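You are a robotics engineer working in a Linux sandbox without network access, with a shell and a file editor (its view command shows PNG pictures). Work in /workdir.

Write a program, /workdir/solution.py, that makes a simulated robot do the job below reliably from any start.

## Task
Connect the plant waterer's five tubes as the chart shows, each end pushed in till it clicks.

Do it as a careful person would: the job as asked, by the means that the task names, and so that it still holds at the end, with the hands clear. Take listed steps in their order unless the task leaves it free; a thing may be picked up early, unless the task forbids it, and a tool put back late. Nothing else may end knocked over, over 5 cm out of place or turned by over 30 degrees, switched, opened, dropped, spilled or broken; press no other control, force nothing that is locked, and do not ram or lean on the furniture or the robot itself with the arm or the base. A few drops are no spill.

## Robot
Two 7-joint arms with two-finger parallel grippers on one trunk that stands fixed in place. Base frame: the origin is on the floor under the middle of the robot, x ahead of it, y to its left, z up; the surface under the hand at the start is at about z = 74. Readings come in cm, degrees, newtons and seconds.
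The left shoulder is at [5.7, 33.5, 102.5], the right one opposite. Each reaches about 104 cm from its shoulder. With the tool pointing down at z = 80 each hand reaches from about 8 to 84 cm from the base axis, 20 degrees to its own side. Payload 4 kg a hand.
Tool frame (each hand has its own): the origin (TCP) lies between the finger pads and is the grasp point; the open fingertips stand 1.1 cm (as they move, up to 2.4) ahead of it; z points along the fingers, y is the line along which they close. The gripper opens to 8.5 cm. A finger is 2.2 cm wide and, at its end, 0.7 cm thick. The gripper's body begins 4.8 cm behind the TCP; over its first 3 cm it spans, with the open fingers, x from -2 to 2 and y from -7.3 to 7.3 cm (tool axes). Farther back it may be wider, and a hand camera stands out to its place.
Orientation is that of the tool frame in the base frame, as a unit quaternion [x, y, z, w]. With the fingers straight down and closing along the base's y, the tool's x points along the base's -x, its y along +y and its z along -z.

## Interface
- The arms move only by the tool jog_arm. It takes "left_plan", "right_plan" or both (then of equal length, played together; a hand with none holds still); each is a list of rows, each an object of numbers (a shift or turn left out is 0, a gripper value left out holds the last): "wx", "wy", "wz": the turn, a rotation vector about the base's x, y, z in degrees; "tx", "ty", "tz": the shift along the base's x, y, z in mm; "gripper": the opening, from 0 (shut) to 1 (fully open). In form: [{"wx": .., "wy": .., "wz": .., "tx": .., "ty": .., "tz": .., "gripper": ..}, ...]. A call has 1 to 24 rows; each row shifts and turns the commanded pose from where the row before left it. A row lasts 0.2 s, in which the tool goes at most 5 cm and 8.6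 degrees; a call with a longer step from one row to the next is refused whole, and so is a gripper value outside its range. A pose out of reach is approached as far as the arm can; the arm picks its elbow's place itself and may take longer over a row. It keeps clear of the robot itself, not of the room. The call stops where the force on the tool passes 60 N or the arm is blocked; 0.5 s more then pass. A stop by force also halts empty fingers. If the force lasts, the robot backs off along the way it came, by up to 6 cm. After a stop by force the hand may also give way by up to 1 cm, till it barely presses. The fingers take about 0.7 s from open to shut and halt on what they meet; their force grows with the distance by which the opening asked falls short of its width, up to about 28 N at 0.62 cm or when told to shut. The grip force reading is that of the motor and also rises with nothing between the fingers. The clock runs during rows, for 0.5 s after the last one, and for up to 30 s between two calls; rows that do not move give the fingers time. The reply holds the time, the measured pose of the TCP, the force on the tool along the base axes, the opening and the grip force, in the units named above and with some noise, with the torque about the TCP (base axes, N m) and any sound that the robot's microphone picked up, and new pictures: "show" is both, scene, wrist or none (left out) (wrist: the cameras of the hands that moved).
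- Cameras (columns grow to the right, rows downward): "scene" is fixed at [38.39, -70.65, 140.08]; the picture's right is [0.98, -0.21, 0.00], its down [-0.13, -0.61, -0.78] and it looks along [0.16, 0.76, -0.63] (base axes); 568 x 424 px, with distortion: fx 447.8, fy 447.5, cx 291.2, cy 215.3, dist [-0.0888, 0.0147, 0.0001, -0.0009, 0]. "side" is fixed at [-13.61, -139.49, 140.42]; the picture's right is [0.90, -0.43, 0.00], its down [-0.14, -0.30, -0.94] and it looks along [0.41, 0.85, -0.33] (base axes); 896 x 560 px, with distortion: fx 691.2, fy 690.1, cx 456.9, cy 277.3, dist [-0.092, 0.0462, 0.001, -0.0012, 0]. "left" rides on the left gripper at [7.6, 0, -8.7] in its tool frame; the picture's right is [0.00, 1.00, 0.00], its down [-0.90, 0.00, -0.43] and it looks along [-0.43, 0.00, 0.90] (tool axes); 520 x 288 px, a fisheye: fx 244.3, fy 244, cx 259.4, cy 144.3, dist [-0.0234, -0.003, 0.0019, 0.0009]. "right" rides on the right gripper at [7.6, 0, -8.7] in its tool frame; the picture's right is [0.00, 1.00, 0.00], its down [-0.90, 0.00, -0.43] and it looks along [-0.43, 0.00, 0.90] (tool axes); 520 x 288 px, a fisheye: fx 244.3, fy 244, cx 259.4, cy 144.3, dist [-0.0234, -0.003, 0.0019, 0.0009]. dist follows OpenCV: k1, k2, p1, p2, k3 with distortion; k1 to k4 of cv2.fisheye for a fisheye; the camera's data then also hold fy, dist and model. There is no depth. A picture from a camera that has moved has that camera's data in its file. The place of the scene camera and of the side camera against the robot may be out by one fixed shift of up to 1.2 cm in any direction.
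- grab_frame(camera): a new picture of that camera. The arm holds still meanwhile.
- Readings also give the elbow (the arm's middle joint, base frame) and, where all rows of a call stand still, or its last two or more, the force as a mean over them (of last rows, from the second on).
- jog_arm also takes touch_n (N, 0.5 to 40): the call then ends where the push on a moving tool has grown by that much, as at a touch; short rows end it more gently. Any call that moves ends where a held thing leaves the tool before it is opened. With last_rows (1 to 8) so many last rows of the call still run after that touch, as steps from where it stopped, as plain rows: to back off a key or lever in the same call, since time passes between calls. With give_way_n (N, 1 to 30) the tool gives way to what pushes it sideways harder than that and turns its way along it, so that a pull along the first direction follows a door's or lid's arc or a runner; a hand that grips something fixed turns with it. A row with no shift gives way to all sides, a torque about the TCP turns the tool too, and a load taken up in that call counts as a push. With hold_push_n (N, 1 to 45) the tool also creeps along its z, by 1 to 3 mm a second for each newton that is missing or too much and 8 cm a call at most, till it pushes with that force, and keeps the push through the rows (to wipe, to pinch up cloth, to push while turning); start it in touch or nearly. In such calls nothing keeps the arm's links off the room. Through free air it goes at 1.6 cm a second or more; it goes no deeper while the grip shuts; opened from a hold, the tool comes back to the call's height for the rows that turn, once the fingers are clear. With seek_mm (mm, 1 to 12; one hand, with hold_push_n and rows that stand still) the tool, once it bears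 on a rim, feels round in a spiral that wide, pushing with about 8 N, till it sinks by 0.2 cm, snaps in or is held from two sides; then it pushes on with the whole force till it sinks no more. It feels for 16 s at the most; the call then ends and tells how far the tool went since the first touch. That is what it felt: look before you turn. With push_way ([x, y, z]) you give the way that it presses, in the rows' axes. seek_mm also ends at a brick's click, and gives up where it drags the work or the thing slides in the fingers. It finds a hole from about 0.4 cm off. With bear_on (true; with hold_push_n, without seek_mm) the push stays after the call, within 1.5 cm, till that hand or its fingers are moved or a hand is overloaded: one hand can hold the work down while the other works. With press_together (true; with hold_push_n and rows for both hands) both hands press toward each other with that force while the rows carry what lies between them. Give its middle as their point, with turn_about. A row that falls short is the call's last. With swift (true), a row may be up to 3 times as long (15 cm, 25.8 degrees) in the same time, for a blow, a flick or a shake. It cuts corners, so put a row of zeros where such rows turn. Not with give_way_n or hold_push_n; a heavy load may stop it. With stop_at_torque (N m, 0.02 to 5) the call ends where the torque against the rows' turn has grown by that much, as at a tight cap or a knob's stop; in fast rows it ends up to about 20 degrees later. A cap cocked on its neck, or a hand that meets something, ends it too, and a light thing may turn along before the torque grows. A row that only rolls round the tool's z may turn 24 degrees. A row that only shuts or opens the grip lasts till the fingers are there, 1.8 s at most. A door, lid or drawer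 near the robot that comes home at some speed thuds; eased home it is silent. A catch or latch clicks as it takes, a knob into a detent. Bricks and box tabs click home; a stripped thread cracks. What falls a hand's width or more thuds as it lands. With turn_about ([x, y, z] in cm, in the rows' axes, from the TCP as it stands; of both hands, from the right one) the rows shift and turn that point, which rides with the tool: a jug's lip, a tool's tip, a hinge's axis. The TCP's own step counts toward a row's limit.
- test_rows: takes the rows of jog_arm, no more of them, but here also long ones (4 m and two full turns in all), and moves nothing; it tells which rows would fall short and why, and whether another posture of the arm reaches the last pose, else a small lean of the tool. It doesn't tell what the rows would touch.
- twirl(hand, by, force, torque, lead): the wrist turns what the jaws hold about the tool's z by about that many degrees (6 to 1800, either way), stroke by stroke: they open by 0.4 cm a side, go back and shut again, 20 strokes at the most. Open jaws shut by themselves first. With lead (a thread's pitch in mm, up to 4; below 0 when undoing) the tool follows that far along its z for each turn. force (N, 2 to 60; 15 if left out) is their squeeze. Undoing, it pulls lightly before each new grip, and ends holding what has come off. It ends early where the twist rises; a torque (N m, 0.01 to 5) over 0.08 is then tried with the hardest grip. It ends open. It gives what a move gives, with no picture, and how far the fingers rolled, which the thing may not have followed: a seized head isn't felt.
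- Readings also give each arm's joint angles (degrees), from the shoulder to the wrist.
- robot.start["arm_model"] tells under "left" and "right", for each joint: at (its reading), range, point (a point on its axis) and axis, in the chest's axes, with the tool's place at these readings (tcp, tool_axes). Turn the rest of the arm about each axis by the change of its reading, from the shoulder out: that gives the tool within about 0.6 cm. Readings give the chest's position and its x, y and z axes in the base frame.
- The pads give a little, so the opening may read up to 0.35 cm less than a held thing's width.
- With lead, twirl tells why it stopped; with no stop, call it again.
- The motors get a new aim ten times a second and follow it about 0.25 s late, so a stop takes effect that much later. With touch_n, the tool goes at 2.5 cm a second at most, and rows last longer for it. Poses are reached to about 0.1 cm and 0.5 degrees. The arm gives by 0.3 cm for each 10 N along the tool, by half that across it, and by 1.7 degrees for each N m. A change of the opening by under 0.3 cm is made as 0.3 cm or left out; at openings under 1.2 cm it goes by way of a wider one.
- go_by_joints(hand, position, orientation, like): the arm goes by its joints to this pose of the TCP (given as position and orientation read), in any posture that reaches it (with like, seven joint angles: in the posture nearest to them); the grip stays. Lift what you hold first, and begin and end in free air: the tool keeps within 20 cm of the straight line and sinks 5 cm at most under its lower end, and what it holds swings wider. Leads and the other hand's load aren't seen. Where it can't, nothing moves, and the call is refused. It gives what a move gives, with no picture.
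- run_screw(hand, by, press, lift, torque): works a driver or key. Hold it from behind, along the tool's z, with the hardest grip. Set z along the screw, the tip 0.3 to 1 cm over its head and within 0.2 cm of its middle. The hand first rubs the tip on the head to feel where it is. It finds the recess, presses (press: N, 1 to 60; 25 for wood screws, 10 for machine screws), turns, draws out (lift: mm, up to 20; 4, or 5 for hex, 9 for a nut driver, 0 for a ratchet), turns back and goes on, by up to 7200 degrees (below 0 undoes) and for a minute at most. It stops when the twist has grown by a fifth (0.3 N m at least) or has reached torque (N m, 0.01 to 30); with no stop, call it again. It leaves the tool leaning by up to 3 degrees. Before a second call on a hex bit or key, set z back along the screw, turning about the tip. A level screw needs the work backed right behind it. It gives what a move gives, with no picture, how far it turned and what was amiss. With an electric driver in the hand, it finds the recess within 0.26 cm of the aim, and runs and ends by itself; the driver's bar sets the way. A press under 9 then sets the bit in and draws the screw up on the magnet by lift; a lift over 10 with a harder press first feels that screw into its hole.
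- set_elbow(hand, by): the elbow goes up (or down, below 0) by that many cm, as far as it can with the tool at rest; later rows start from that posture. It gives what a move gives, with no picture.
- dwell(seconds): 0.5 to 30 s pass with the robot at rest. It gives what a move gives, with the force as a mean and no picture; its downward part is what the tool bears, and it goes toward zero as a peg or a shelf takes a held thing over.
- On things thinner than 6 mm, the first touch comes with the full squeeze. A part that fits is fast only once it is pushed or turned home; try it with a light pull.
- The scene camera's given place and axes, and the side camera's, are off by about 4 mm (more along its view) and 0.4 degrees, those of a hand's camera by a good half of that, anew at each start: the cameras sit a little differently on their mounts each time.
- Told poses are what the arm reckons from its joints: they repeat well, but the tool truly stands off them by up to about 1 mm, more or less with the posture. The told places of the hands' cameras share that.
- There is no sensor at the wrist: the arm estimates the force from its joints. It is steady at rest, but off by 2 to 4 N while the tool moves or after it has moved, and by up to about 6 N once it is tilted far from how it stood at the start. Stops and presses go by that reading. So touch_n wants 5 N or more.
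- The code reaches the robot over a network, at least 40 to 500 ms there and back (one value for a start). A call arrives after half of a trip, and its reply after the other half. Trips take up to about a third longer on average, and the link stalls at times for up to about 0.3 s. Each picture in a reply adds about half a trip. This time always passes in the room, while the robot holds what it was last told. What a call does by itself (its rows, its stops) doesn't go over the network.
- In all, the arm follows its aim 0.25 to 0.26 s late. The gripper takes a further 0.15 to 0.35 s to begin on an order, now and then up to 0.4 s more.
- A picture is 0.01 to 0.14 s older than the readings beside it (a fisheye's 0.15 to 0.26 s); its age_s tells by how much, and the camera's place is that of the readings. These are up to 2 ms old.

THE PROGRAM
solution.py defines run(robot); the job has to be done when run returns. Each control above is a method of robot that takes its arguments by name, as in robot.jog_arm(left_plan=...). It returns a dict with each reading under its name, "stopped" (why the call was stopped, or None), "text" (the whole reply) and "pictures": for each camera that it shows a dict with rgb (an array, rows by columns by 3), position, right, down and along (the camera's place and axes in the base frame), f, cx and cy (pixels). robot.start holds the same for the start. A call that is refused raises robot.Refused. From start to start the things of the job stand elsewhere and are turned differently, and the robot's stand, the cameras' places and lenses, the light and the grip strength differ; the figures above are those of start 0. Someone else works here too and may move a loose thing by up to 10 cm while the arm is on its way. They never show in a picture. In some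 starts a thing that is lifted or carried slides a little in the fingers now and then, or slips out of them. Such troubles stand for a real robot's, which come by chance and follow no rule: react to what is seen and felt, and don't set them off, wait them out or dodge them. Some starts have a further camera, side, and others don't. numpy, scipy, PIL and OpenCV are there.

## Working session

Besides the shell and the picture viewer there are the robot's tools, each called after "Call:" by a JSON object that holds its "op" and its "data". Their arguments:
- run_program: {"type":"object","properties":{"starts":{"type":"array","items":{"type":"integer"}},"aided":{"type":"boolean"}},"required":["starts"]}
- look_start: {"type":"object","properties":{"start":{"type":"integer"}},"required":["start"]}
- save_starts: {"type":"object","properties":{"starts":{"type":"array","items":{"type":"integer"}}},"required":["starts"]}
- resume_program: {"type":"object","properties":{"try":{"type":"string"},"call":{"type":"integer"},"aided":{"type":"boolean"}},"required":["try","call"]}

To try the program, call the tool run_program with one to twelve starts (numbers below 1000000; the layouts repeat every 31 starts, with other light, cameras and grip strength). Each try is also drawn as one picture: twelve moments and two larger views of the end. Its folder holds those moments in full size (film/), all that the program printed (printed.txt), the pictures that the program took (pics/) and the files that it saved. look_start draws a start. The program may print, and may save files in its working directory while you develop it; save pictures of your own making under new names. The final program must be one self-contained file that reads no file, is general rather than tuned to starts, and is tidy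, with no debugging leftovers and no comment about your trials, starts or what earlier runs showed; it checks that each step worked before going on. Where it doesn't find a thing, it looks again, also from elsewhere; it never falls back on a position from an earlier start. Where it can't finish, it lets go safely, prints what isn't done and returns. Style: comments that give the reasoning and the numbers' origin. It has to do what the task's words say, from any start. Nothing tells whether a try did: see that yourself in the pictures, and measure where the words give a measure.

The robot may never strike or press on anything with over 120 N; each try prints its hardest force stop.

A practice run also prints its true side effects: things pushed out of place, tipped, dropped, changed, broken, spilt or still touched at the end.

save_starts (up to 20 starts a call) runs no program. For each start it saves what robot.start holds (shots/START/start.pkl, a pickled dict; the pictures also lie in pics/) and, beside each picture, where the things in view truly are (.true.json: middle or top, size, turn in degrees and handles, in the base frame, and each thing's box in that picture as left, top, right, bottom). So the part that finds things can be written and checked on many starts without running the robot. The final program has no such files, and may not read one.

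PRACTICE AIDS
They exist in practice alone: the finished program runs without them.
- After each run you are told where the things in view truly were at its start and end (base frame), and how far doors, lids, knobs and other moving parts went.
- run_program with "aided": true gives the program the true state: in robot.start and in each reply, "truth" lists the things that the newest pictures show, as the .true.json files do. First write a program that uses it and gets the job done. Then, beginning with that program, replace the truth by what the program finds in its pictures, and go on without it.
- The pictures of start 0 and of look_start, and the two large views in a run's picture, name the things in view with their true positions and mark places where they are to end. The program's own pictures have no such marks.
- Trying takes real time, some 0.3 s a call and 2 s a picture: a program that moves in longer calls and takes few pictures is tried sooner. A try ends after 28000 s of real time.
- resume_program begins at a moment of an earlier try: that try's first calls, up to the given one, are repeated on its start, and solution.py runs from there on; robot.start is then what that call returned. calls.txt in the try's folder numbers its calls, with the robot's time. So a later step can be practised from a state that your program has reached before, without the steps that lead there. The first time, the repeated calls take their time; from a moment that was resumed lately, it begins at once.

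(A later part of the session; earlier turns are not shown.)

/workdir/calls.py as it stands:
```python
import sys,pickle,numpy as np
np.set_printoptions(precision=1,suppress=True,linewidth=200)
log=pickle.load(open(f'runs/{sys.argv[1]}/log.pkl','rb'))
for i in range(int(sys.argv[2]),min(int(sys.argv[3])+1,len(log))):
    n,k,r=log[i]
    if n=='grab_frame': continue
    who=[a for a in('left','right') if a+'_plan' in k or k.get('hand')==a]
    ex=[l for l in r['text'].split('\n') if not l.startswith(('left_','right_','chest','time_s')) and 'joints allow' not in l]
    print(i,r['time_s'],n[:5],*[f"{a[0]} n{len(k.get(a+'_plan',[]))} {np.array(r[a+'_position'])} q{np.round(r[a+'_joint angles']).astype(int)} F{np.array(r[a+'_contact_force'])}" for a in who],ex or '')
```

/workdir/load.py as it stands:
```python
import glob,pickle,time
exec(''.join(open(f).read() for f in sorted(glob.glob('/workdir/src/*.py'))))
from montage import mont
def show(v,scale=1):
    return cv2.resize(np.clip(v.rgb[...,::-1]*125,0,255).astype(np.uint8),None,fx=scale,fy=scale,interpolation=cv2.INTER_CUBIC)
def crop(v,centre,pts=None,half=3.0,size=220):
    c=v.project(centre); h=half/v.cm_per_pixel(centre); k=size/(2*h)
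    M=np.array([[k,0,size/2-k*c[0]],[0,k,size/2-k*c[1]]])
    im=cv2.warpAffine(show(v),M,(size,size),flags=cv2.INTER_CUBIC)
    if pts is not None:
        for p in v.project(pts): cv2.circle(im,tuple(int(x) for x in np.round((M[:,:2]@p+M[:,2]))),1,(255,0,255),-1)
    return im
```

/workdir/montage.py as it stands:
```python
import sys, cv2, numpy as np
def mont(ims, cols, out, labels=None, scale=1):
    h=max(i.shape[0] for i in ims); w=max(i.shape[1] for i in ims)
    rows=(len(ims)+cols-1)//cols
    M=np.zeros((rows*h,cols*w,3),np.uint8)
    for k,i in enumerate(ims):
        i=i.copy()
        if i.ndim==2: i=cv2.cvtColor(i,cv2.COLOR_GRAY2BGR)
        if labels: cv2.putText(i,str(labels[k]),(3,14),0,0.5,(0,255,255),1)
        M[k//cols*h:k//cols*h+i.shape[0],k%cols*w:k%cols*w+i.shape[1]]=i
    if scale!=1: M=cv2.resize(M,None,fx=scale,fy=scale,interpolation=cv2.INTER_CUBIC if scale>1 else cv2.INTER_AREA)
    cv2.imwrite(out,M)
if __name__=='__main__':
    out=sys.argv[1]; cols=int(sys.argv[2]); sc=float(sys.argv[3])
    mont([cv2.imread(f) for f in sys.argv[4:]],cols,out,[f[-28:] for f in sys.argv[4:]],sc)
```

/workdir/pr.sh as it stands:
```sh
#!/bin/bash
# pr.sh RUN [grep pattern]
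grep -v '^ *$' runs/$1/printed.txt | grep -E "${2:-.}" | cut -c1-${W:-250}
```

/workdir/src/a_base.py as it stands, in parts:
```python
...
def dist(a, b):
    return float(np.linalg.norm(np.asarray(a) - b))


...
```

Call:
{"op": "run_program", "data": {"starts": [0,2,6,14,5,8], "aided": true}}

```text
start 0: the program ran to its end; ended at 193 s after 114 calls; force stops 0; side effects: wt yellow tube b is still touched; picture: runs/011_start0/film.png
truly, at the start (base frame, cm): blue tube middle [51.4, 34.1, 74.4]; blue tube connector middle [61.3, 33.8, 74.7], turned -113.0 degrees; blue tube connector middle [59.6, 29.7, 74.7], turned -113.0 degrees; black tube middle [44.3, 21.4, 74.4]; black tube connector middle [53.5, 24.5, 74.7], turned -85.0 degrees; black tube connector middle [53.9, 20.1, 74.7], turned -85.0 degrees; green tube middle [37.8, 13.8, 74.4]; green tube connector middle [47.0, 16.7, 74.7], turned -86.0 degrees; green tube connector middle [47.4, 12.3, 74.7], turned -86.0 degrees; red tube middle [38.6, -17.4, 74.4]; red tube connector middle [48.2, -16.2, 74.7], turned -96.0 degrees; red tube connector middle [47.8, -20.6, 74.7], turned -96.0 degrees; yellow tube middle [44.1, -24.4, 74.4]; yellow tube connector middle [53.4, -26.9, 74.7], turned -118.0 degrees; yellow tube connector middle [51.4, -30.8, 74.7], turned -118.0 degrees; dip tube middle [55.2, 40.5, 79.9], turned 90.0 degrees
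truly, at the end (base frame, cm): blue tube middle [51.4, 34.1, 74.4]; blue tube connector middle [61.3, 33.8, 74.7], turned -113.0 degrees; blue tube connector middle [59.6, 29.7, 74.7], turned -113.0 degrees; black tube middle [44.3, 21.4, 74.4]; black tube connector middle [53.5, 24.5, 74.7], turned -85.0 degrees; black tube connector middle [53.9, 20.1, 74.7], turned -85.0 degrees; green tube middle [37.8, 13.8, 74.4]; green tube connector middle [47.0, 16.7, 74.7], turned -86.0 degrees; green tube connector middle [47.4, 12.3, 74.7], turned -86.0 degrees; red tube middle [56.1, -1.1, 90.5]; red tube connector middle [49.9, 2.5, 80.8], turned 61.0 degrees; red tube connector middle [64.0, -2.9, 83.0], turned 14.0 degrees; yellow tube middle [49.7, 0.1, 114.8]; yellow tube connector middle [48.0, 1.9, 102.1], turned 70.0 degrees; yellow tube connector middle [49.7, 10.0, 115.5], turned 29.0 degrees; drip pump middle [48.7, -1.2, 76.8], turned -92.0 degrees
                                                                                                                                                                                                                                                                                                                                                                                                                                                                                                                                                                                                                                                                                                                                                                                                                                                                                                                                                                                                                                                                                                                                                                                                                                                                                                                                                                                                                                                                                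                                                                                                                                                                                                                                                                                                                                                                                                                                                                                                                                                                                                                                                                                                                                                                                                                                                                                                                                                                                                                                                                                      
real 298 sim 192.3 calls 113

start 2: the program ran to its end; ended at 282 s after 140 calls; force stops 0; side effects: wt yellow tube a is still touched; wt yellow tube b is still touched; picture: runs/011_start2/film.png
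truly, at the start (base frame, cm): blue tube middle [38.9, 27.1, 74.4]; blue tube connector middle [48.5, 28.1, 74.7], turned -98.0 degrees; blue tube connector middle [48.0, 23.7, 74.7], turned -97.0 degrees; black tube middle [36.5, 17.7, 74.4]; black tube connector middle [45.9, 20.2, 74.7], turned -89.0 degrees; black tube connector middle [46.0, 15.7, 74.7], turned -89.0 degrees; green tube middle [35.5, 8.1, 74.4]; green tube connector middle [44.7, 11.3, 74.7], turned -84.0 degrees; green tube connector middle [45.1, 6.9, 74.7], turned -84.0 degrees; red tube middle [38.7, -24.2, 74.4]; red tube connector middle [47.8, -20.7, 74.7], turned -83.0 degrees; red tube connector middle [48.3, -25.1, 74.7], turned -83.0 degrees; yellow tube middle [27.8, -37.8, 74.3]; yellow tube connector middle [36.3, -33.2, 74.7], turned -75.0 degrees; yellow tube connector middle [37.4, -37.4, 74.7], turned -75.0 degrees; sealed water tank middle [58.9, 18.7, 79.6], turned -103.0 degrees
truly, at the end (base frame, cm): blue tube middle [38.9, 27.1, 74.4]; blue tube connector middle [48.5, 28.1, 74.7], turned -98.0 degrees; blue tube connector middle [48.0, 23.7, 74.7], turned -97.0 degrees; black tube middle [36.5, 17.7, 74.4]; black tube connector middle [45.9, 20.2, 74.7], turned -89.0 degrees; black tube connector middle [46.0, 15.7, 74.7], turned -89.0 degrees; green tube middle [35.5, 8.1, 74.4]; green tube connector middle [44.7, 11.3, 74.7], turned -84.0 degrees; green tube connector middle [45.1, 6.9, 74.7], turned -84.0 degrees; red tube middle [51.8, -5.6, 90.6]; red tube connector middle [59.8, -7.5, 83.0], turned 156.0 degrees; red tube connector middle [45.3, -3.0, 80.7], turned -140.0 degrees; yellow tube middle [53.1, -6.8, 90.7]; yellow tube connector middle [45.2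, -6.9, 82.0], turned 72.0 degrees; yellow tube connector middle [60.2, -0.3, 83.5], turned 11.0 degrees; drip pump middle [44.2, -6.8, 76.8], turned -89.0 degrees
                                                                                                                                                                                                                                                                                                                                                                                                                                                                                                                                                                                                                                                                                                                                                                                                                                                                                                                                                                                                                                                                                                                                                                                                                                                                                                                                                                                                                                                                                                                                                                                                                                                                                                                                                                                                                                                                                                                                                                                                                                                                                                                                                                                                                                                                                                                            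                                                                                                                                                                                                                                          
real 560 sim 282.0 calls 140

start 6: the program ran to its end; ended at 234 s after 118 calls; force stops 0; side effects: wt yellow tube a is still touched; picture: runs/011_start6/film.png
truly, at the start (base frame, cm): blue tube middle [38.9, 28.6, 74.4]; blue tube connector middle [48.5, 28.6, 74.7], turned -103.0 degrees; blue tube connector middle [47.5, 24.3, 74.7], turned -103.0 degrees; black tube middle [33.7, 18.1, 74.4]; black tube connector middle [43.3, 19.2, 74.7], turned -97.0 degrees; black tube connector middle [42.8, 14.9, 74.7], turned -97.0 degrees; green tube middle [34.3, 10.8, 74.4]; green tube connector middle [44.0, 10.7, 74.7], turned -104.0 degrees; green tube connector middle [42.9, 6.4, 74.7], turned -104.0 degrees; red tube middle [38.8, -20.8, 74.4]; red tube connector middle [48.5, -20.9, 74.7], turned -104.0 degrees; red tube connector middle [47.4, -25.2, 74.7], turned -104.0 degrees; yellow tube middle [38.3, -32.0, 74.4]; yellow tube connector middle [47.9, -30.9, 74.7], turned -97.0 degrees; yellow tube connector middle [47.4, -35.2, 74.7], turned -97.0 degrees; herb trough middle [59.1, -9.9, 79.6], turned -92.0 degrees
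truly, at the end (base frame, cm): blue tube middle [38.9, 28.6, 74.4]; blue tube connector middle [48.5, 28.6, 74.7], turned -103.0 degrees; blue tube connector middle [47.5, 24.3, 74.7], turned -103.0 degrees; black tube middle [33.7, 18.1, 74.4]; black tube connector middle [43.3, 19.2, 74.7], turned -97.0 degrees; black tube connector middle [42.8, 14.9, 74.7], turned -97.0 degrees; green tube middle [34.3, 10.8, 74.4]; green tube connector middle [44.0, 10.7, 74.7], turned -104.0 degrees; green tube connector middle [42.9, 6.4, 74.7], turned -104.0 degrees; red tube middle [51.1, -4.8, 90.9]; red tube connector middle [58.0, -5.8, 83.0], turned 160.0 degrees; red tube connector middle [46.0, -3.7, 80.7], turned -159.0 degrees; yellow tube middle [47.7, 0.9, 116.1]; yellow tube connector middle [49.6, 10.1, 115.5], turned 178.0 degrees; yellow tube connector middle [46.1, 2.8, 103.9], turned -141.0 degrees; drip pump middle [44.3, -7.4, 76.8], turned -96.0 degrees
                                                                                                                                                                                                                                                                                                                                                                                                                                                                                                                                                                                                                                                                                                                                                                                                                                                                                                                                                                                                                                                                                                                                                                                                                                                                                                                                                                                                                                                                        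                                                                                                                                                                                                                                                                                                                                                                                                                                                                                                                                                                                                                                                                                                                                                                                                                                                                                                                                                                                                                                                                                              
real 417 sim 233.0 calls 117

start 14: the program ran to its end; ended at 101 s after 49 calls; force stops 0; side effects: wt red tube b is still touched; picture: runs/011_start14/film.png
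truly, at the start (base frame, cm): blue tube middle [36.8, 17.9, 74.5]; blue tube connector middle [46.1, 21.4, 74.7], turned -81.0 degrees; blue tube connector middle [46.2, 16.8, 74.8], turned -82.0 degrees; black tube middle [46.2, 16.6, 74.4]; black tube connector middle [55.7, 18.1, 74.7], turned -94.0 degrees; black tube connector middle [55.4, 13.9, 74.7], turned -93.0 degrees; green tube middle [31.7, 7.5, 74.2]; green tube connector middle [40.8, 10.9, 74.7], turned -83.0 degrees; green tube connector middle [41.3, 6.5, 74.7], turned -83.0 degrees; red tube middle [43.7, -24.7, 74.4]; red tube connector middle [52.6, -21.0, 74.7], turned -81.0 degrees; red tube connector middle [53.3, -25.4, 74.7], turned -81.0 degrees; yellow tube middle [41.9, -39.8, 74.4]; yellow tube connector middle [49.0, -33.1, 74.7], turned -60.0 degrees; yellow tube connector middle [51.2, -36.9, 74.7], turned -60.0 degrees; drip pump middle [50.1, -6.8, 76.8], turned -100.0 degrees
truly, at the end (base frame, cm): blue tube middle [36.8, 17.9, 74.5]; blue tube connector middle [46.1, 21.4, 74.7], turned -81.0 degrees; blue tube connector middle [46.2, 16.8, 74.8], turned -82.0 degrees; black tube middle [46.2, 16.6, 74.4]; black tube connector middle [55.7, 18.1, 74.7], turned -94.0 degrees; black tube connector middle [55.4, 13.9, 74.7], turned -93.0 degrees; green tube middle [31.7, 7.5, 74.2]; green tube connector middle [40.8, 10.9, 74.7], turned -83.0 degrees; green tube connector middle [41.3, 6.5, 74.7], turned -83.0 degrees; red tube middle [49.9, 0.1, 115.2]; red tube connector middle [48.4, 1.8, 102.5], turned 71.0 degrees; red tube connector middle [49.8, 10.0, 115.7], turned 29.0 degrees; yellow tube middle [41.9, -39.8, 74.4]; yellow tube connector middle [49.0, -33.1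, 74.7], turned -60.0 degrees; yellow tube connector middle [51.2, -36.9, 74.7], turned -60.0 degrees; drip pump middle [50.1, -6.8, 76.8], turned -100.0 degrees
                                                                                                                                                                                                                                                                                                                                                                                                                                                                                                                                                                                                                                                                                                                                                                                                                                                                                                                                                                                                                                                                                                                                                                                                                                                                                                                                                                                                                                                                                                                                                                                                                                                                                                                                                                                                                                                                                                                                                                                                                                                                                                                                                                                                                                                                                                                              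                                                                                                                                                                                                                                         
real 143 sim 100.1 calls 48

start 5: the program ran to its end; ended at 576 s after 273 calls; force stops 0; side effects: wt blue tube a is still touched; wt blue tube b is still touched; wt trough is still touched; picture: runs/011_start5/film.png
truly, at the start (base frame, cm): blue tube middle [39.2, 32.2, 74.4]; blue tube connector middle [48.8, 33.6, 74.7], turned -95.0 degrees; blue tube connector middle [48.4, 29.2, 74.7], turned -95.0 degrees; black tube middle [36.8, 22.1, 74.4]; black tube connector middle [46.4, 23.5, 74.7], turned -95.0 degrees; black tube connector middle [46.0, 19.1, 74.7], turned -95.0 degrees; green tube middle [38.2, 14.3, 74.4]; green tube connector middle [47.8, 15.8, 74.7], turned -95.0 degrees; green tube connector middle [47.5, 11.4, 74.7], turned -94.0 degrees; red tube middle [35.8, -18.1, 74.4]; red tube connector middle [45.0, -15.2, 74.7], turned -86.0 degrees; red tube connector middle [45.3, -19.6, 74.7], turned -86.0 degrees; yellow tube middle [41.8, -25.6, 74.4]; yellow tube connector middle [51.4, -26.7, 74.7], turned -110.0 degrees; yellow tube connector middle [49.9, -30.8, 74.7], turned -109.0 degrees; sealed water tank middle [57.7, 24.4, 79.6], turned -90.0 degrees
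truly, at the end (base frame, cm): blue tube middle [51.5, -11.0, 91.0]; blue tube connector middle [58.4, -17.0, 83.0], turned 166.0 degrees; blue tube connector middle [45.1, -5.8, 82.0], turned 121.0 degrees; black tube middle [36.8, 22.1, 74.4]; black tube connector middle [46.4, 23.5, 74.7], turned -95.0 degrees; black tube connector middle [46.0, 19.1, 74.7], turned -95.0 degrees; green tube middle [51.4, -8.5, 90.7]; green tube connector middle [45.3, -9.6, 80.7], turned -32.0 degrees; green tube connector middle [58.2, -8.9, 82.9], turned 23.0 degrees; red tube middle [50.7, 0.5, 90.8]; red tube connector middle [57.7, -0.7, 83.0], turned 159.0 degrees; red tube connector middle [45.2, 1.8, 80.7], turned -142.0 degrees; yellow tube middle [51.8, 1.4, 90.4]; yellow tube connector middle [45.3, -2.0, 80.7], turned 65.0 degrees; yellow tube connector middle [57.5, 7.5, 82.9], turned 16.0 degrees; drip pump middle [44.0, -2.0, 76.8], turned -90.0 degrees
                                                                                                                                                                                                                                                                                                                                                                                                                                                                                                                                                                                                                                                                                                                                                                                                                                                                                                                                                                                                                                                                                                                                                                                                                                                                                                                                                                                                                                                                                  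                                                                                                                                                                                                                                                                                                                                                                                                                                                                                                                                                                                                                                                                                                                                                                                                                                                                                                                                                                                                                                                                                   
real 1023 sim 575.9 calls 273

start 8: the program ran to its end; ended at 195 s after 116 calls; force stops 0; side effects: wt yellow tube b is still touched; picture: runs/011_start8/film.png
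truly, at the start (base frame, cm): blue tube middle [44.6, 27.2, 74.4]; blue tube connector middle [54.1, 28.4, 74.7], turned -96.0 degrees; blue tube connector middle [53.7, 24.0, 74.7], turned -96.0 degrees; black tube middle [35.6, 20.4, 74.4]; black tube connector middle [45.2, 21.7, 74.7], turned -96.0 degrees; black tube connector middle [44.7, 17.3, 74.7], turned -96.0 degrees; green tube middle [33.7, 10.4, 74.4]; green tube connector middle [43.4, 11.2, 74.7], turned -99.0 degrees; green tube connector middle [42.7, 6.9, 74.7], turned -99.0 degrees; red tube middle [27.3, -27.0, 74.4]; red tube connector middle [35.4, -21.7, 74.7], turned -70.0 degrees; red tube connector middle [36.9, -25.9, 74.7], turned -70.0 degrees; yellow tube middle [26.6, -37.8, 74.4]; yellow tube connector middle [34.3, -32.0, 74.7], turned -67.0 degrees; yellow tube connector middle [36.1, -36.1, 74.7], turned -67.0 degrees; sealed water tank middle [57.6, 13.7, 79.6], turned -88.0 degrees
truly, at the end (base frame, cm): blue tube middle [44.6, 27.2, 74.4]; blue tube connector middle [54.1, 28.4, 74.7], turned -96.0 degrees; blue tube connector middle [53.7, 24.0, 74.7], turned -96.0 degrees; black tube middle [35.6, 20.4, 74.4]; black tube connector middle [45.2, 21.7, 74.7], turned -96.0 degrees; black tube connector middle [44.7, 17.3, 74.7], turned -96.0 degrees; green tube middle [33.7, 10.4, 74.4]; green tube connector middle [43.4, 11.2, 74.7], turned -99.0 degrees; green tube connector middle [42.7, 6.9, 74.7], turned -99.0 degrees; red tube middle [46.8, -5.7, 90.7]; red tube connector middle [53.6, -8.6, 83.0], turned 155.0 degrees; red tube connector middle [41.6, -2.6, 80.8], turned -146.0 degrees; yellow tube middle [49.9, -0.1, 114.5]; yellow tube connector middle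 [48.1, 1.6, 101.7], turned 72.0 degrees; yellow tube connector middle [49.7, 9.9, 115.3], turned 29.0 degrees; drip pump middle [40.2, -6.4, 76.8], turned -91.0 degrees
                                                                                                                                                                                                                                                                                                                                                                                                                                                                                                                                                                                                                                                                                                                                                                                                                                                                                                                                                                                                                                                                                                                                                                                                                                                                                                                                                                                                                                                                                                                                                                                                                                                                                                                                                                                                                                                                                                                                                                                                                                                                                                                                                                                                                                                                                                                      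                                                                                                                                                                                                                                                
real 307 sim 195.0 calls 115
```

```bash
cd /workdir; for s in 0 14 8 6; do echo == $s; ./pr.sh 011_start$s | grep -vE '^ +(~|try|job|File "<|\^)' | tail -9; done
```

```text
== 0
  File "solution.py", line 996, in g
    r=f(**k); s.log.append((n,k,r)); s.truth=r.get('truth',s.truth); s.t=r.get('time_s',s.t)
Refused: row 2 steps farther than a row can; nothing moved
.                                                                                                                                                                                                                                                         
real 298 sim 192.3 calls 113
== 14
  File "solution.py", line 996, in g
    r=f(**k); s.log.append((n,k,r)); s.truth=r.get('truth',s.truth); s.t=r.get('time_s',s.t)
Refused: row 2 steps farther than a row can; nothing moved
.                                                                                                                                                                                                                                                         
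real 143 sim 100.1 calls 48
== 8
  File "solution.py", line 996, in g
    r=f(**k); s.log.append((n,k,r)); s.truth=r.get('truth',s.truth); s.t=r.get('time_s',s.t)
Refused: row 2 steps farther than a row can; nothing moved
.                                                                                                                                                                                                                                                         
real 307 sim 195.0 calls 115
== 6
  File "solution.py", line 996, in g
    r=f(**k); s.log.append((n,k,r)); s.truth=r.get('truth',s.truth); s.t=r.get('time_s',s.t)
Refused: row 2 steps farther than a row can; nothing moved
.                                                                                                                                                                                                                                                         
real 417 sim 233.0 calls 117
```

```bash
cd /workdir && W=200 ./pr.sh 011_start5 'port|hover|pushed|eased|sought|DONE|stopped|Mishap' | tail -62
```

```text
[65 121s] port [57.38  0.32 81.8 ] [57.73  0.71 81.72] 0.96
[65 121s] port [44.5   1.22 79.6 ] [45.12  1.75 79.46] 0.65
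[68 127s] hover l [57.8   1.6  85.82] F[ 1.9 -0.3  0. ] w1.4 q[ -12   60  -54   81   16   45 -114] | r [44.12  1.73 83.55] F[-2.4 -0.7 -0.1] w1.4 q[ 30  46 -44 113  89  59  49] [0.2  0.08 1.84] [ 0.27
   [69 130.1] jog_arm stopped: stopped in row 12 (left hand): the force on the tool changed by as much as was asked; the commanded pose now lies on the row's line, as far along as the tool got | []
[69 130s] pushed left [-0.03 -0.19 -0.64] [-1.4 -0.3 -0.3] 0.0 0 [0.15 0.02 1.91]
   [70 138.0] jog_arm stopped: stopped in row 4 (left hand): it sank and bears again, or is held from two sides; the commanded pose is now the measured one | ['the left tool went since the first touch
[70 138s] sought [-0.18 -0.47 -0.79] [-0.41  1.43  9.24]
   [71 140.5] jog_arm stopped: stopped in row 9 (left hand): the force on the tool changed by as much as was asked; the commanded pose now lies on the row's line, as far along as the tool got | []
[71 140s] pushed left [-0.2  -0.43 -0.88] [1.1 1.1 1.2] 0.0 1 [0.23 0.1  1.92]
   [72 144.1] jog_arm stopped: stopped in row 13 (right hand): the force on the tool changed by as much as was asked; the commanded pose now lies on the row's line, as far along as the tool got | ['he
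[72 144s] pushed right [ 0.22  0.04 -0.88] [-1.  -0.7  1.5] -0.3 1 [0.31 0.   1.88]
[76 152s] DONE red
[132 251s] port [56.95  8.56 81.8 ] [57.84  8.53 81.68] 0.89
[132 251s] port [44.5 -2.6 79.6] [45.16 -2.04 79.44] 0.74
[135 257s] hover l [57.95  9.55 85.74] F[0.9 0.9 1.4] w1.4 q[ -22   59  -56   84   15   47 -108] | r [44.11 -2.   83.47] F[ 0.6  0.1 -0.1] w1.4 q[ 24  45 -47 119  92  58  46] [0.15 0.03 1.89] [-0.04 -
   [136 260.1] jog_arm stopped: stopped in row 14 (left hand): the force on the tool changed by as much as was asked; the commanded pose now lies on the row's line, as far along as the tool got | ['he
[136 260s] pushed left [-0.01 -0.07 -0.82] [ 1.8 -0.4  2.5] 1.4 1 [0.18 0.07 1.93]
   [137 263.4] jog_arm stopped: stopped in row 12 (right hand): the force on the tool changed by as much as was asked; the commanded pose now lies on the row's line, as far along as the tool got | ['h
[137 263s] pushed right [-0.05  0.04 -0.78] [-1.4 -1.1  2.6] 0.2 1 [0.05 0.   2.04]
[141 270s] DONE yellow
[198 394s] port [57.82 -7.92 81.8 ] [58.63 -7.79 81.79] 0.93
[198 394s] port [ 44.5  -10.24  79.6 ] [45.1  -9.54 79.52] 0.81
[201 399s] hover l [44.13 -9.53 83.64] F[-2.3 -1.1  0.9] w1.35 q[ 35  53 -49 100  87  67  54] | r [58.64 -8.78 85.86] F[-0.9 -0.6  0.9] w1.4 q[ -20   59  -53   82   12   48 -106] [0.25 0.03 1.7 ] [ 0.
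   [202 402.8] jog_arm stopped: stopped in row 15 (right hand): the force on the tool changed by as much as was asked; the commanded pose now lies on the row's line, as far along as the tool got | ['h
[202 403s] pushed right [-0.08  0.14 -0.98] [-1.4  1.3  2.4] 0.9 1 [ 0.34 -0.04  1.79]
   [203 406.6] jog_arm stopped: stopped in row 15 (left hand): the force on the tool changed by as much as was asked; the commanded pose now lies on the row's line, as far along as the tool got | ['he
[203 407s] pushed left [ 0.26 -0.06 -1.02] [0.6 1.9 4. ] 2.1 1 [ 0.27 -0.02  1.74]
[207 414s] DONE green
[264 516s] port [ 58.25 -16.16  81.8 ] [ 58.97 -16.01  81.78] 0.9
[264 516s] port [44.5  -6.42 79.6 ] [45.15 -5.72 79.5 ] 0.78
[267 521s] hover l [44.19 -5.79 83.59] F[-1.6 -1.4  2.3] w1.35 q[ 32  51 -49 106  88  66  52] | r [ 59.01 -17.03  85.83] F[-3.4 -2.5  5.3] w1.4 q[-29  60 -56  82  13  53 -99] [ 0.17 -0.02  1.82] [ 0.3
   [268 524.0] jog_arm stopped: stopped in row 11 (right hand): the force on the tool changed by as much as was asked; the commanded pose now lies on the row's line, as far along as the tool got | []
[268 524s] pushed right [ 0.06  0.18 -0.28] [-3.8 -2.   2.4] 5.3 0 [0.28 0.03 1.76]
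   [269 541.5] jog_arm stopped: None | ['the right tool went since the first touch: [0.03, -0.63, -0.02]']
[269 542s] sought [ 0.18 -0.46 -0.3 ] [-1.95 -0.8   9.3 ]
   [270 544.1] jog_arm stopped: stopped in row 9 (right hand): the force on the tool changed by as much as was asked; the commanded pose now lies on the row's line, as far along as the tool got | []
[270 544s] pushed right [ 0.19 -0.48 -0.56] [-3.1 -1.3  1.6] 5.3 0 [0.33 0.   1.75]
   [271 561.5] jog_arm stopped: None | ['the right tool went since the first touch: [-0.67, 0.23, 0.03]']
[271 562s] sought [-0.43 -0.25 -0.55] [-1.29 -1.54  7.91]
   [272 563.9] jog_arm stopped: stopped in row 8 (right hand): the force on the tool changed by as much as was asked; the commanded pose now lies on the row's line, as far along as the tool got | []
[272 564s] pushed right [-0.44 -0.29 -0.74] [-5.2 -3.7  1.5] 5.3 0 [ 0.21 -0.09  1.74]
   [273 575.9] jog_arm stopped: stopped in row 4 (right hand): it sank and bears again, or is held from two sides; the commanded pose is now the measured one | ['the right tool went since the first to
[273 576s] sought [-0.43 -0.71 -0.94] [-3.4  -1.18  8.91]
    self.push_home(arm, port)
    raise Mishap("the plug didn't click")
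<run_path>.Mishap: the plug didn't click
```

```bash
cd /workdir && ./pr.sh 011_start14 | tail -32 | cut -c1-200 | grep -vE '^ +(~|\^)'; python3 calls.py 011_start14 40 50; ./pr.sh 011_start2 | grep -vE '^ +(~|\^)' | tail -24 | cut -c1-330; ls runs/011_start5/film
```

```text
[48 100s] viewed l [ 49.82   9.76 117.5 ] F[0.1 0.4 1.8] w1.41 q[  13   34  -44   42   26  112 -144] | r [ 40.95  -2.61 112.51] F[0.1 0.3 1. ] w8.51 q[ -2  14 -74  97  49  70 101] [0.14 0.03 1.81]
[48 100s] hanging [ 51.38   2.38 102.5 ] 1.0 [ 48.37   1.72 102.41] [-0.03  0.3  -0.95] 1.0 true [ 48.4   1.8 102.5]
Traceback (most recent call last):
  File "solution.py", line 1016, in run
    try: _run(spy)
  File "solution.py", line 986, in run
    job.connect()
  File "solution.py", line 971, in connect
    self.take_hanging(self.other(holders[0]))
  File "solution.py", line 876, in take_hanging
    self.move({arm: shifted(pose, [0, side, -6.5])})
  File "solution.py", line 685, in move
    reply = self.jog({arm: rows[k:k + 24] for arm, rows in plans.items()}, **options)
  File "solution.py", line 672, in jog
    return self.call("jog_arm", **{arm.name + "_plan": rows for arm, rows in plans.items()}, **options)
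  File "solution.py", line 664, in call
    reply = getattr(self.robot, control)(**arguments)
  File "solution.py", line 996, in g
    r=f(**k); s.log.append((n,k,r)); s.truth=r.get('truth',s.truth); s.t=r.get('time_s',s.t)
Refused: row 2 steps farther than a row can; nothing moved
.                                                                                                                                                                                                       
real 143 sim 100.1 calls 48
40 80.6 jog_a l n9 [ 49.8   9.8 117.5] q[  12   34  -44   42   26  112 -144] F[-0.8  0.1  0.5] r n9 [ 39.9   1.4 107.5] q[ 11  29 -77  94  59  81 -94] F[-0.1  0.3 -0.4] 
41 82.5 jog_a r n1 [ 39.9   1.3 107.5] q[ 11  29 -77  94  59  81 -94] F[-0.8  0.8  0. ] 
42 84.3 jog_a r n4 [ 35.4  -7.  114.5] q[ -22   18 -104   97   47   83  -84] F[0.5 0.3 0. ] 
43 94.3 go_by r n0 [ 40.3   5.4 112.5] q[ 22  25 -67  86  58  81  92] F[-0.9  1.   0.8] 
44 95.6 jog_a r n2 [ 40.3   5.4 112.5] q[ 22  25 -66  86  58  81  92] F[-1.1  0.2  1. ] 
45 98.4 dwell 
47 100.1 jog_a r n3 [ 41.   -2.6 112.5] q[ -2  14 -74  97  49  70 101] F[0.1 0.3 1. ] 
   [136 245.0] jog_arm stopped: None | ['the left tool went since the first touch: [-0.77, 0.03, 0.03]']
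[136 245s] sought [-0.76 -0.09 -0.36] [-0.62  0.37  8.32]
   [137 247.5] jog_arm stopped: stopped in row 9 (left hand): the force on the tool changed by as much as was asked; the commanded pose now lies on the row's line, as far along as the tool got | []
[137 248s] pushed left [-0.72 -0.06 -0.56] [-2.7 -0.2  1.8] 1.3 0 [-0.   -0.01  1.92]
   [138 262.2] jog_arm stopped: None | ['the left tool went since the first touch: [1.08, 0.19, 0.11]']
[138 262s] sought [ 0.38  0.14 -0.43] [-1.43  0.58  8.4 ]
   [139 264.7] jog_arm stopped: stopped in row 9 (left hand): the force on the tool changed by as much as was asked; the commanded pose now lies on the row's line, as far along as the tool got | []
[139 265s] pushed left [ 0.37 -0.03 -0.59] [-3.6  2.3  1.5] 1.3 0 [-0.04  0.01  1.78]
   [140 282.0] jog_arm stopped: None | ['the left tool went since the first touch: [-0.14, -0.51, 0.11]']
[140 282s] sought [ 0.31 -0.5  -0.48] [-1.08  0.82  8.47]
Traceback (most recent call last):
  File "solution.py", line 1016, in run
    try: _run(spy)
  File "solution.py", line 986, in run
    job.connect()
  File "solution.py", line 975, in connect
    self.plug_in()
  File "solution.py", line 942, in plug_in
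    self.push_home(arm, port)
  File "solution.py", line 963, in push_home
    raise Mishap("the plug didn't click")
<run_path>.Mishap: the plug didn't click
.                                                                                                                                                                                                                                                         
real 560 sim 282.0 calls 140
00_0s.png
01_36s.png
02_67s.png
03_96s.png
04_121s.png
05_154s.png
06_201s.png
07_251s.png
08_318s.png
09_394s.png
10_490s.png
11_576s.png
```

View /workdir/runs/011_start5/film.png

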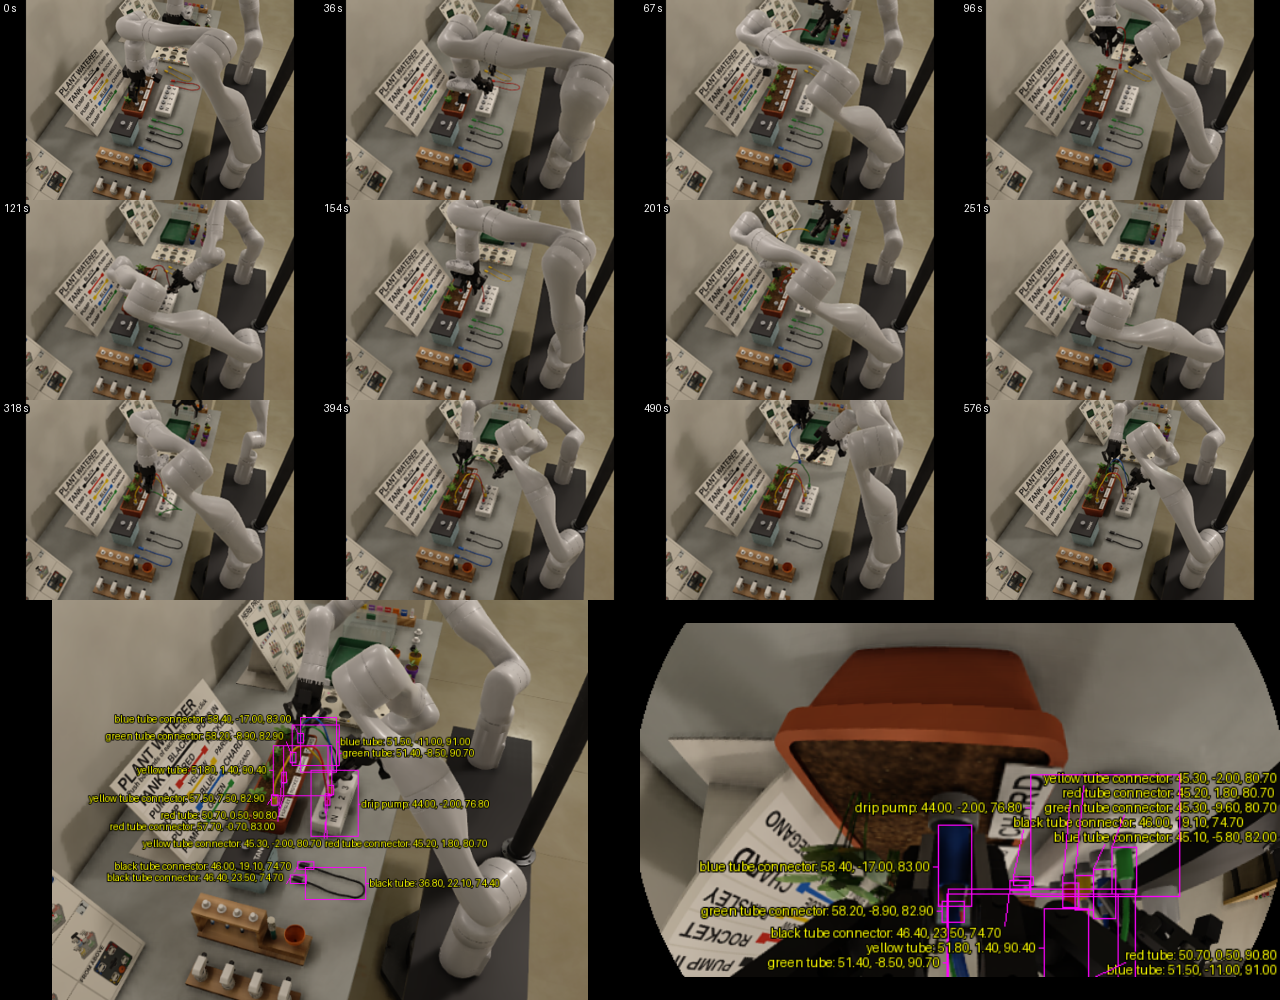

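```bash
cd /workdir && cat > t22.py <<'E'
from load import *
import sys
np.set_printoptions(precision=2,suppress=True,linewidth=200)
log=pickle.load(open(f'runs/{sys.argv[1]}/log.pkl','rb')); col=sys.argv[2]
for i in range(int(sys.argv[3]),min(int(sys.argv[4])+1,len(log))):
    n,k,r=log[i]
    if 'left_position' not in r: continue
    who=[a for a in('left','right') if a+'_plan' in k]
    for a in who:
        p=np.array(r[a+'_position']); E=[t for t in r['truth'] if t['name']==col+' tube connector']
        e=min(E,key=lambda t:dist(t['centre'],p)) if E else {}
        print(i,a[0],p,np.array(r[a+'_contact_force']),np.array(r[a+'_ft_torque']),e.get('centre'),'tilt',e.get('tilt'),[(t['name'][:6],t['centre'],t['yaw']) for t in r['truth'] if t['name'] in('herb trough','drip pump')],[l for l in r['text'].split('\n') if l.startswith('heard')],(r['stopped'] or '')[:18])
E
python3 t22.py 011_start5 blue 266 274; echo; python3 t22.py 011_start5 red 67 74; echo; python3 t22.py 011_start2 yellow 132 141; ./pr.sh 011_start2 'port|took|hover' | cut -c1-330
```

```text
266 l [44.19 -5.79 83.56] [ 0.3 -0.4  2.7] [0.09 0.2  0.15] [45.1, -5.8, 82.0] tilt 3 [('drip p', [44.0, -2.0, 76.8], -90.0)] [] 
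266 r [ 58.99 -17.05  85.82] [-0.3 -2.   3.7] [-0.14  0.08  0.29] [59.0, -16.3, 84.2] tilt 1 [('drip p', [44.0, -2.0, 76.8], -90.0)] [] 
267 l [44.19 -5.79 83.59] [-1.6 -1.4  2.3] [ 0.17 -0.12  0.15] [45.1, -5.8, 82.0] tilt 2 [('drip p', [44.0, -2.0, 76.8], -90.0)] [] 
267 r [ 59.01 -17.03  85.83] [-3.4 -2.5  5.3] [-0.14 -0.09  0.13] [59.0, -16.3, 84.2] tilt 1 [('drip p', [44.0, -2.0, 76.8], -90.0)] [] 
268 r [ 59.08 -16.89  85.2 ] [-3.8 -2.   2.4] [ 0.06 -0.55  0.15] [59.0, -16.1, 83.6] tilt 1 [('drip p', [44.0, -2.0, 76.8], -90.0)] [] stopped in row 11 
269 r [ 59.13 -17.51  85.18] [ 4.  -0.3  7.8] [ 0.23 -0.24  0.12] [59.1, -16.7, 83.6] tilt 2 [('drip p', [44.0, -2.0, 76.8], -90.0)] [] 
270 r [ 59.08 -17.54  84.92] [-3.1 -1.3  1.6] [ 0.07 -0.18  0.02] [59.1, -16.8, 83.3] tilt 3 [('drip p', [44.0, -2.0, 76.8], -90.0)] [] stopped in row 9 (
271 r [ 58.42 -17.29  84.93] [-3.7 -9.5  9.1] [ 0.24 -0.5  -0.07] [58.5, -16.5, 83.4] tilt 4 [('drip p', [44.0, -2.0, 76.8], -90.0)] [] 
272 r [ 58.37 -17.34  84.74] [-5.2 -3.7  1.5] [ 0.08 -0.5   0.06] [58.5, -16.5, 83.2] tilt 4 [('drip p', [44.0, -2.0, 76.8], -90.0)] [] stopped in row 8 (
273 r [ 58.35 -17.79  84.53] [-2.  -0.7  0.7] [ 0.02 -0.07 -0.03] [58.4, -17.0, 83.0] tilt 4 [('drip p', [44.0, -2.0, 76.8], -90.0)] ['heard: snap'] stopped in row 4 (

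67 l [57.79  1.72 85.85] [ 1.4 -2.1  0.7] [ 0.4  -0.02  0.1 ] [57.7, 0.8, 84.2] tilt 2 [('drip p', [44.0, -2.0, 76.8], -90.0)] [] 
67 r [44.08  1.74 83.67] [-1.4 -0.7 -0.5] [-0.05 -0.21  0.22] [45.0, 1.7, 82.0] tilt 1 [('drip p', [44.0, -2.0, 76.8], -90.0)] [] 
68 l [57.8   1.6  85.82] [ 1.9 -0.3  0. ] [-0.02  0.06 -0.15] [57.8, 0.7, 84.2] tilt 3 [('drip p', [44.0, -2.0, 76.8], -90.0)] [] 
68 r [44.12  1.73 83.55] [-2.4 -0.7 -0.1] [-0.02 -0.25  0.3 ] [45.0, 1.7, 81.8] tilt 1 [('drip p', [44.0, -2.0, 76.8], -90.0)] [] 
69 l [57.76  1.48 84.84] [-1.4 -0.3 -0.3] [ 0.04 -0.35  0.12] [57.7, 0.5, 83.2] tilt 1 [('drip p', [44.0, -2.0, 76.8], -90.0)] [] stopped in row 12 
70 l [57.58  1.18 84.69] [2.4 1.3 1.2] [ 0.11  0.31 -0.16] [57.6, 0.3, 83.0] tilt 2 [('drip p', [44.0, -2.0, 76.8], -90.0)] ['heard: snap'] stopped in row 4 (
71 l [57.55  1.23 84.6 ] [1.1 1.1 1.2] [ 0.12 -0.13  0.  ] [57.6, 0.3, 82.9] tilt 2 [('drip p', [44.0, -2.0, 76.8], -90.0)] [] stopped in row 9 (
72 r [44.27  1.8  82.42] [-1.  -0.7  1.5] [-0.02 -0.35  0.34] [45.1, 1.8, 80.7] tilt 2 [('drip p', [44.0, -2.0, 76.8], -90.0)] ['heard: snap'] stopped in row 13 
73 l [57.33  1.18 84.6 ] [-3.5  2.2  0.8] [-0.05 -0.01 -0.03] [58.0, 0.3, 83.0] tilt 5 [('drip p', [44.0, -2.0, 76.8], -90.0)] [] 
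74 r [44.26  1.8  82.42] [-3.5 -1.   1. ] [-0.09 -0.3   0.32] [45.2, 1.8, 80.7] tilt 2 [('drip p', [44.0, -2.0, 76.8], -90.0)] [] 

132 l [60.05  1.28 86.42] [-0.4 -0.1  0.4] [0.16 0.04 0.  ] [59.9, 0.1, 84.7] tilt 0 [('drip p', [44.2, -6.8, 76.8], -89.0)] [] 
132 r [44.47 -6.87 84.25] [-0.3  0.9 -3. ] [-0.2  -0.22 -0.01] [45.3, -6.9, 82.6] tilt 2 [('drip p', [44.2, -6.8, 76.8], -89.0)] [] 
133 l [60.04  1.31 85.71] [-0.9 -0.2  1.9] [ 0.32 -0.07  0.09] [59.9, 0.2, 84.0] tilt 1 [('drip p', [44.2, -6.8, 76.8], -89.0)] [] 
133 r [44.38 -6.91 83.63] [-0.6 -0.9 -2.4] [ 0.04 -0.21  0.17] [45.2, -6.9, 82.0] tilt 3 [('drip p', [44.2, -6.8, 76.8], -89.0)] [] 
134 l [60.02  1.28 85.73] [-0.8  0.8  1.3] [ 0.12 -0.01  0.08] [59.9, 0.2, 84.0] tilt 1 [('drip p', [44.2, -6.8, 76.8], -89.0)] [] 
134 r [44.39 -6.9  83.64] [-0.8 -1.3 -2.9] [ 0.17 -0.23  0.19] [45.2, -6.9, 82.0] tilt 2 [('drip p', [44.2, -6.8, 76.8], -89.0)] [] 
135 l [60.04  1.27 85.  ] [-0.8 -0.3  0.6] [0.01 0.17 0.03] [60.0, 0.2, 83.4] tilt 6 [('drip p', [44.2, -6.8, 76.8], -89.0)] [] stopped in row 12 
136 l [59.26  1.27 85.06] [-0.4 -7.2 10.3] [-0.12  0.09 -0.3 ] [59.2, 0.2, 83.5] tilt 8 [('drip p', [44.2, -6.8, 76.8], -89.0)] [] 
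137 l [59.3   1.33 84.85] [-2.7 -0.2  1.8] [ 0.22  0.09 -0.18] [59.2, 0.2, 83.3] tilt 8 [('drip p', [44.2, -6.8, 76.8], -89.0)] [] stopped in row 9 (
138 l [60.37  1.5  84.99] [-1.   6.6  7.7] [ 0.02  0.23 -0.09] [60.3, 0.4, 83.5] tilt 9 [('drip p', [44.2, -6.8, 76.8], -89.0)] [] 
139 l [60.37  1.39 84.81] [-3.6  2.3  1.5] [-0.16  0.28 -0.08] [60.3, 0.3, 83.4] tilt 12 [('drip p', [44.2, -6.8, 76.8], -89.0)] [] stopped in row 9 (
140 l [60.22  0.9  84.93] [4.7 3.9 9.8] [ 0.3   0.01 -0.07] [60.2, -0.3, 83.5] tilt 29 [('drip p', [44.2, -6.8, 76.8], -89.0)] [] 
[39 74s] took l [ 50.89  -2.77 103.81] F[-0.16  0.75  2.13] w1.39 q[ -11   48  -60   73   -1   65 -131] [0.16 0.   1.97] true [ 0.22 -0.    2.02]
[56 103s] took r [ 45.21   2.35 105.29] F[-2.09  0.37 -1.42] w1.39 q[ -1  21 -66 106  57  44  87] [0.16 0.   1.89] true [0.17 0.03 2.14]
[65 112s] port [59.1  -7.78 81.8 ] [59.23 -7.92 81.62] 0.92
[65 112s] port [44.9  -2.39 79.6 ] [45.12 -3.03 79.7 ] 0.79
[68 116s] hover l [59.37 -6.9  85.74] F[-0.9 -1.   0.3] w1.39 q[  -1   63  -52   70   17   47 -119] | r [44.17 -3.08 83.77] F[-1.9  0.4 -2.1] w1.39 q[ 24  42 -44 122  95  54  47] [0.25 0.01 1.94] [0.22 0.02 2.12]
[105 183s] took l [ 49.98   5.36 103.76] F[ 0.33 -0.46  1.15] w1.39 q[ -16   46  -60   71    3   77 -131] [0.08 0.   1.95] true [ 0.05 -0.02  2.13]
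[122 212s] took r [ 47.35   1.11 103.58] F[-1.48 -0.97 -1.1 ] w1.39 q[ -6  25 -70 107  63  44  84] [0.14 0.   1.93] true [0.25 0.04 1.83]
[131 220s] port [59.1   0.47 81.8 ] [59.95  0.26 81.68] 0.88
[131 220s] port [45.1 -6.2 79.6] [45.38 -6.83 79.56] 0.78
[134 225s] hover l [60.02  1.28 85.73] F[-0.8  0.8  1.3] w1.39 q[ -11   62  -55   75   18   49 -114] | r [44.39 -6.9  83.64] F[-0.8 -1.3 -2.9] w1.39 q[ 16  42 -49 127 100  55  45] [ 0.09 -0.02  2.04] [ 0.27 -0.04  1.81]
    self.push_home(arm, port)
```

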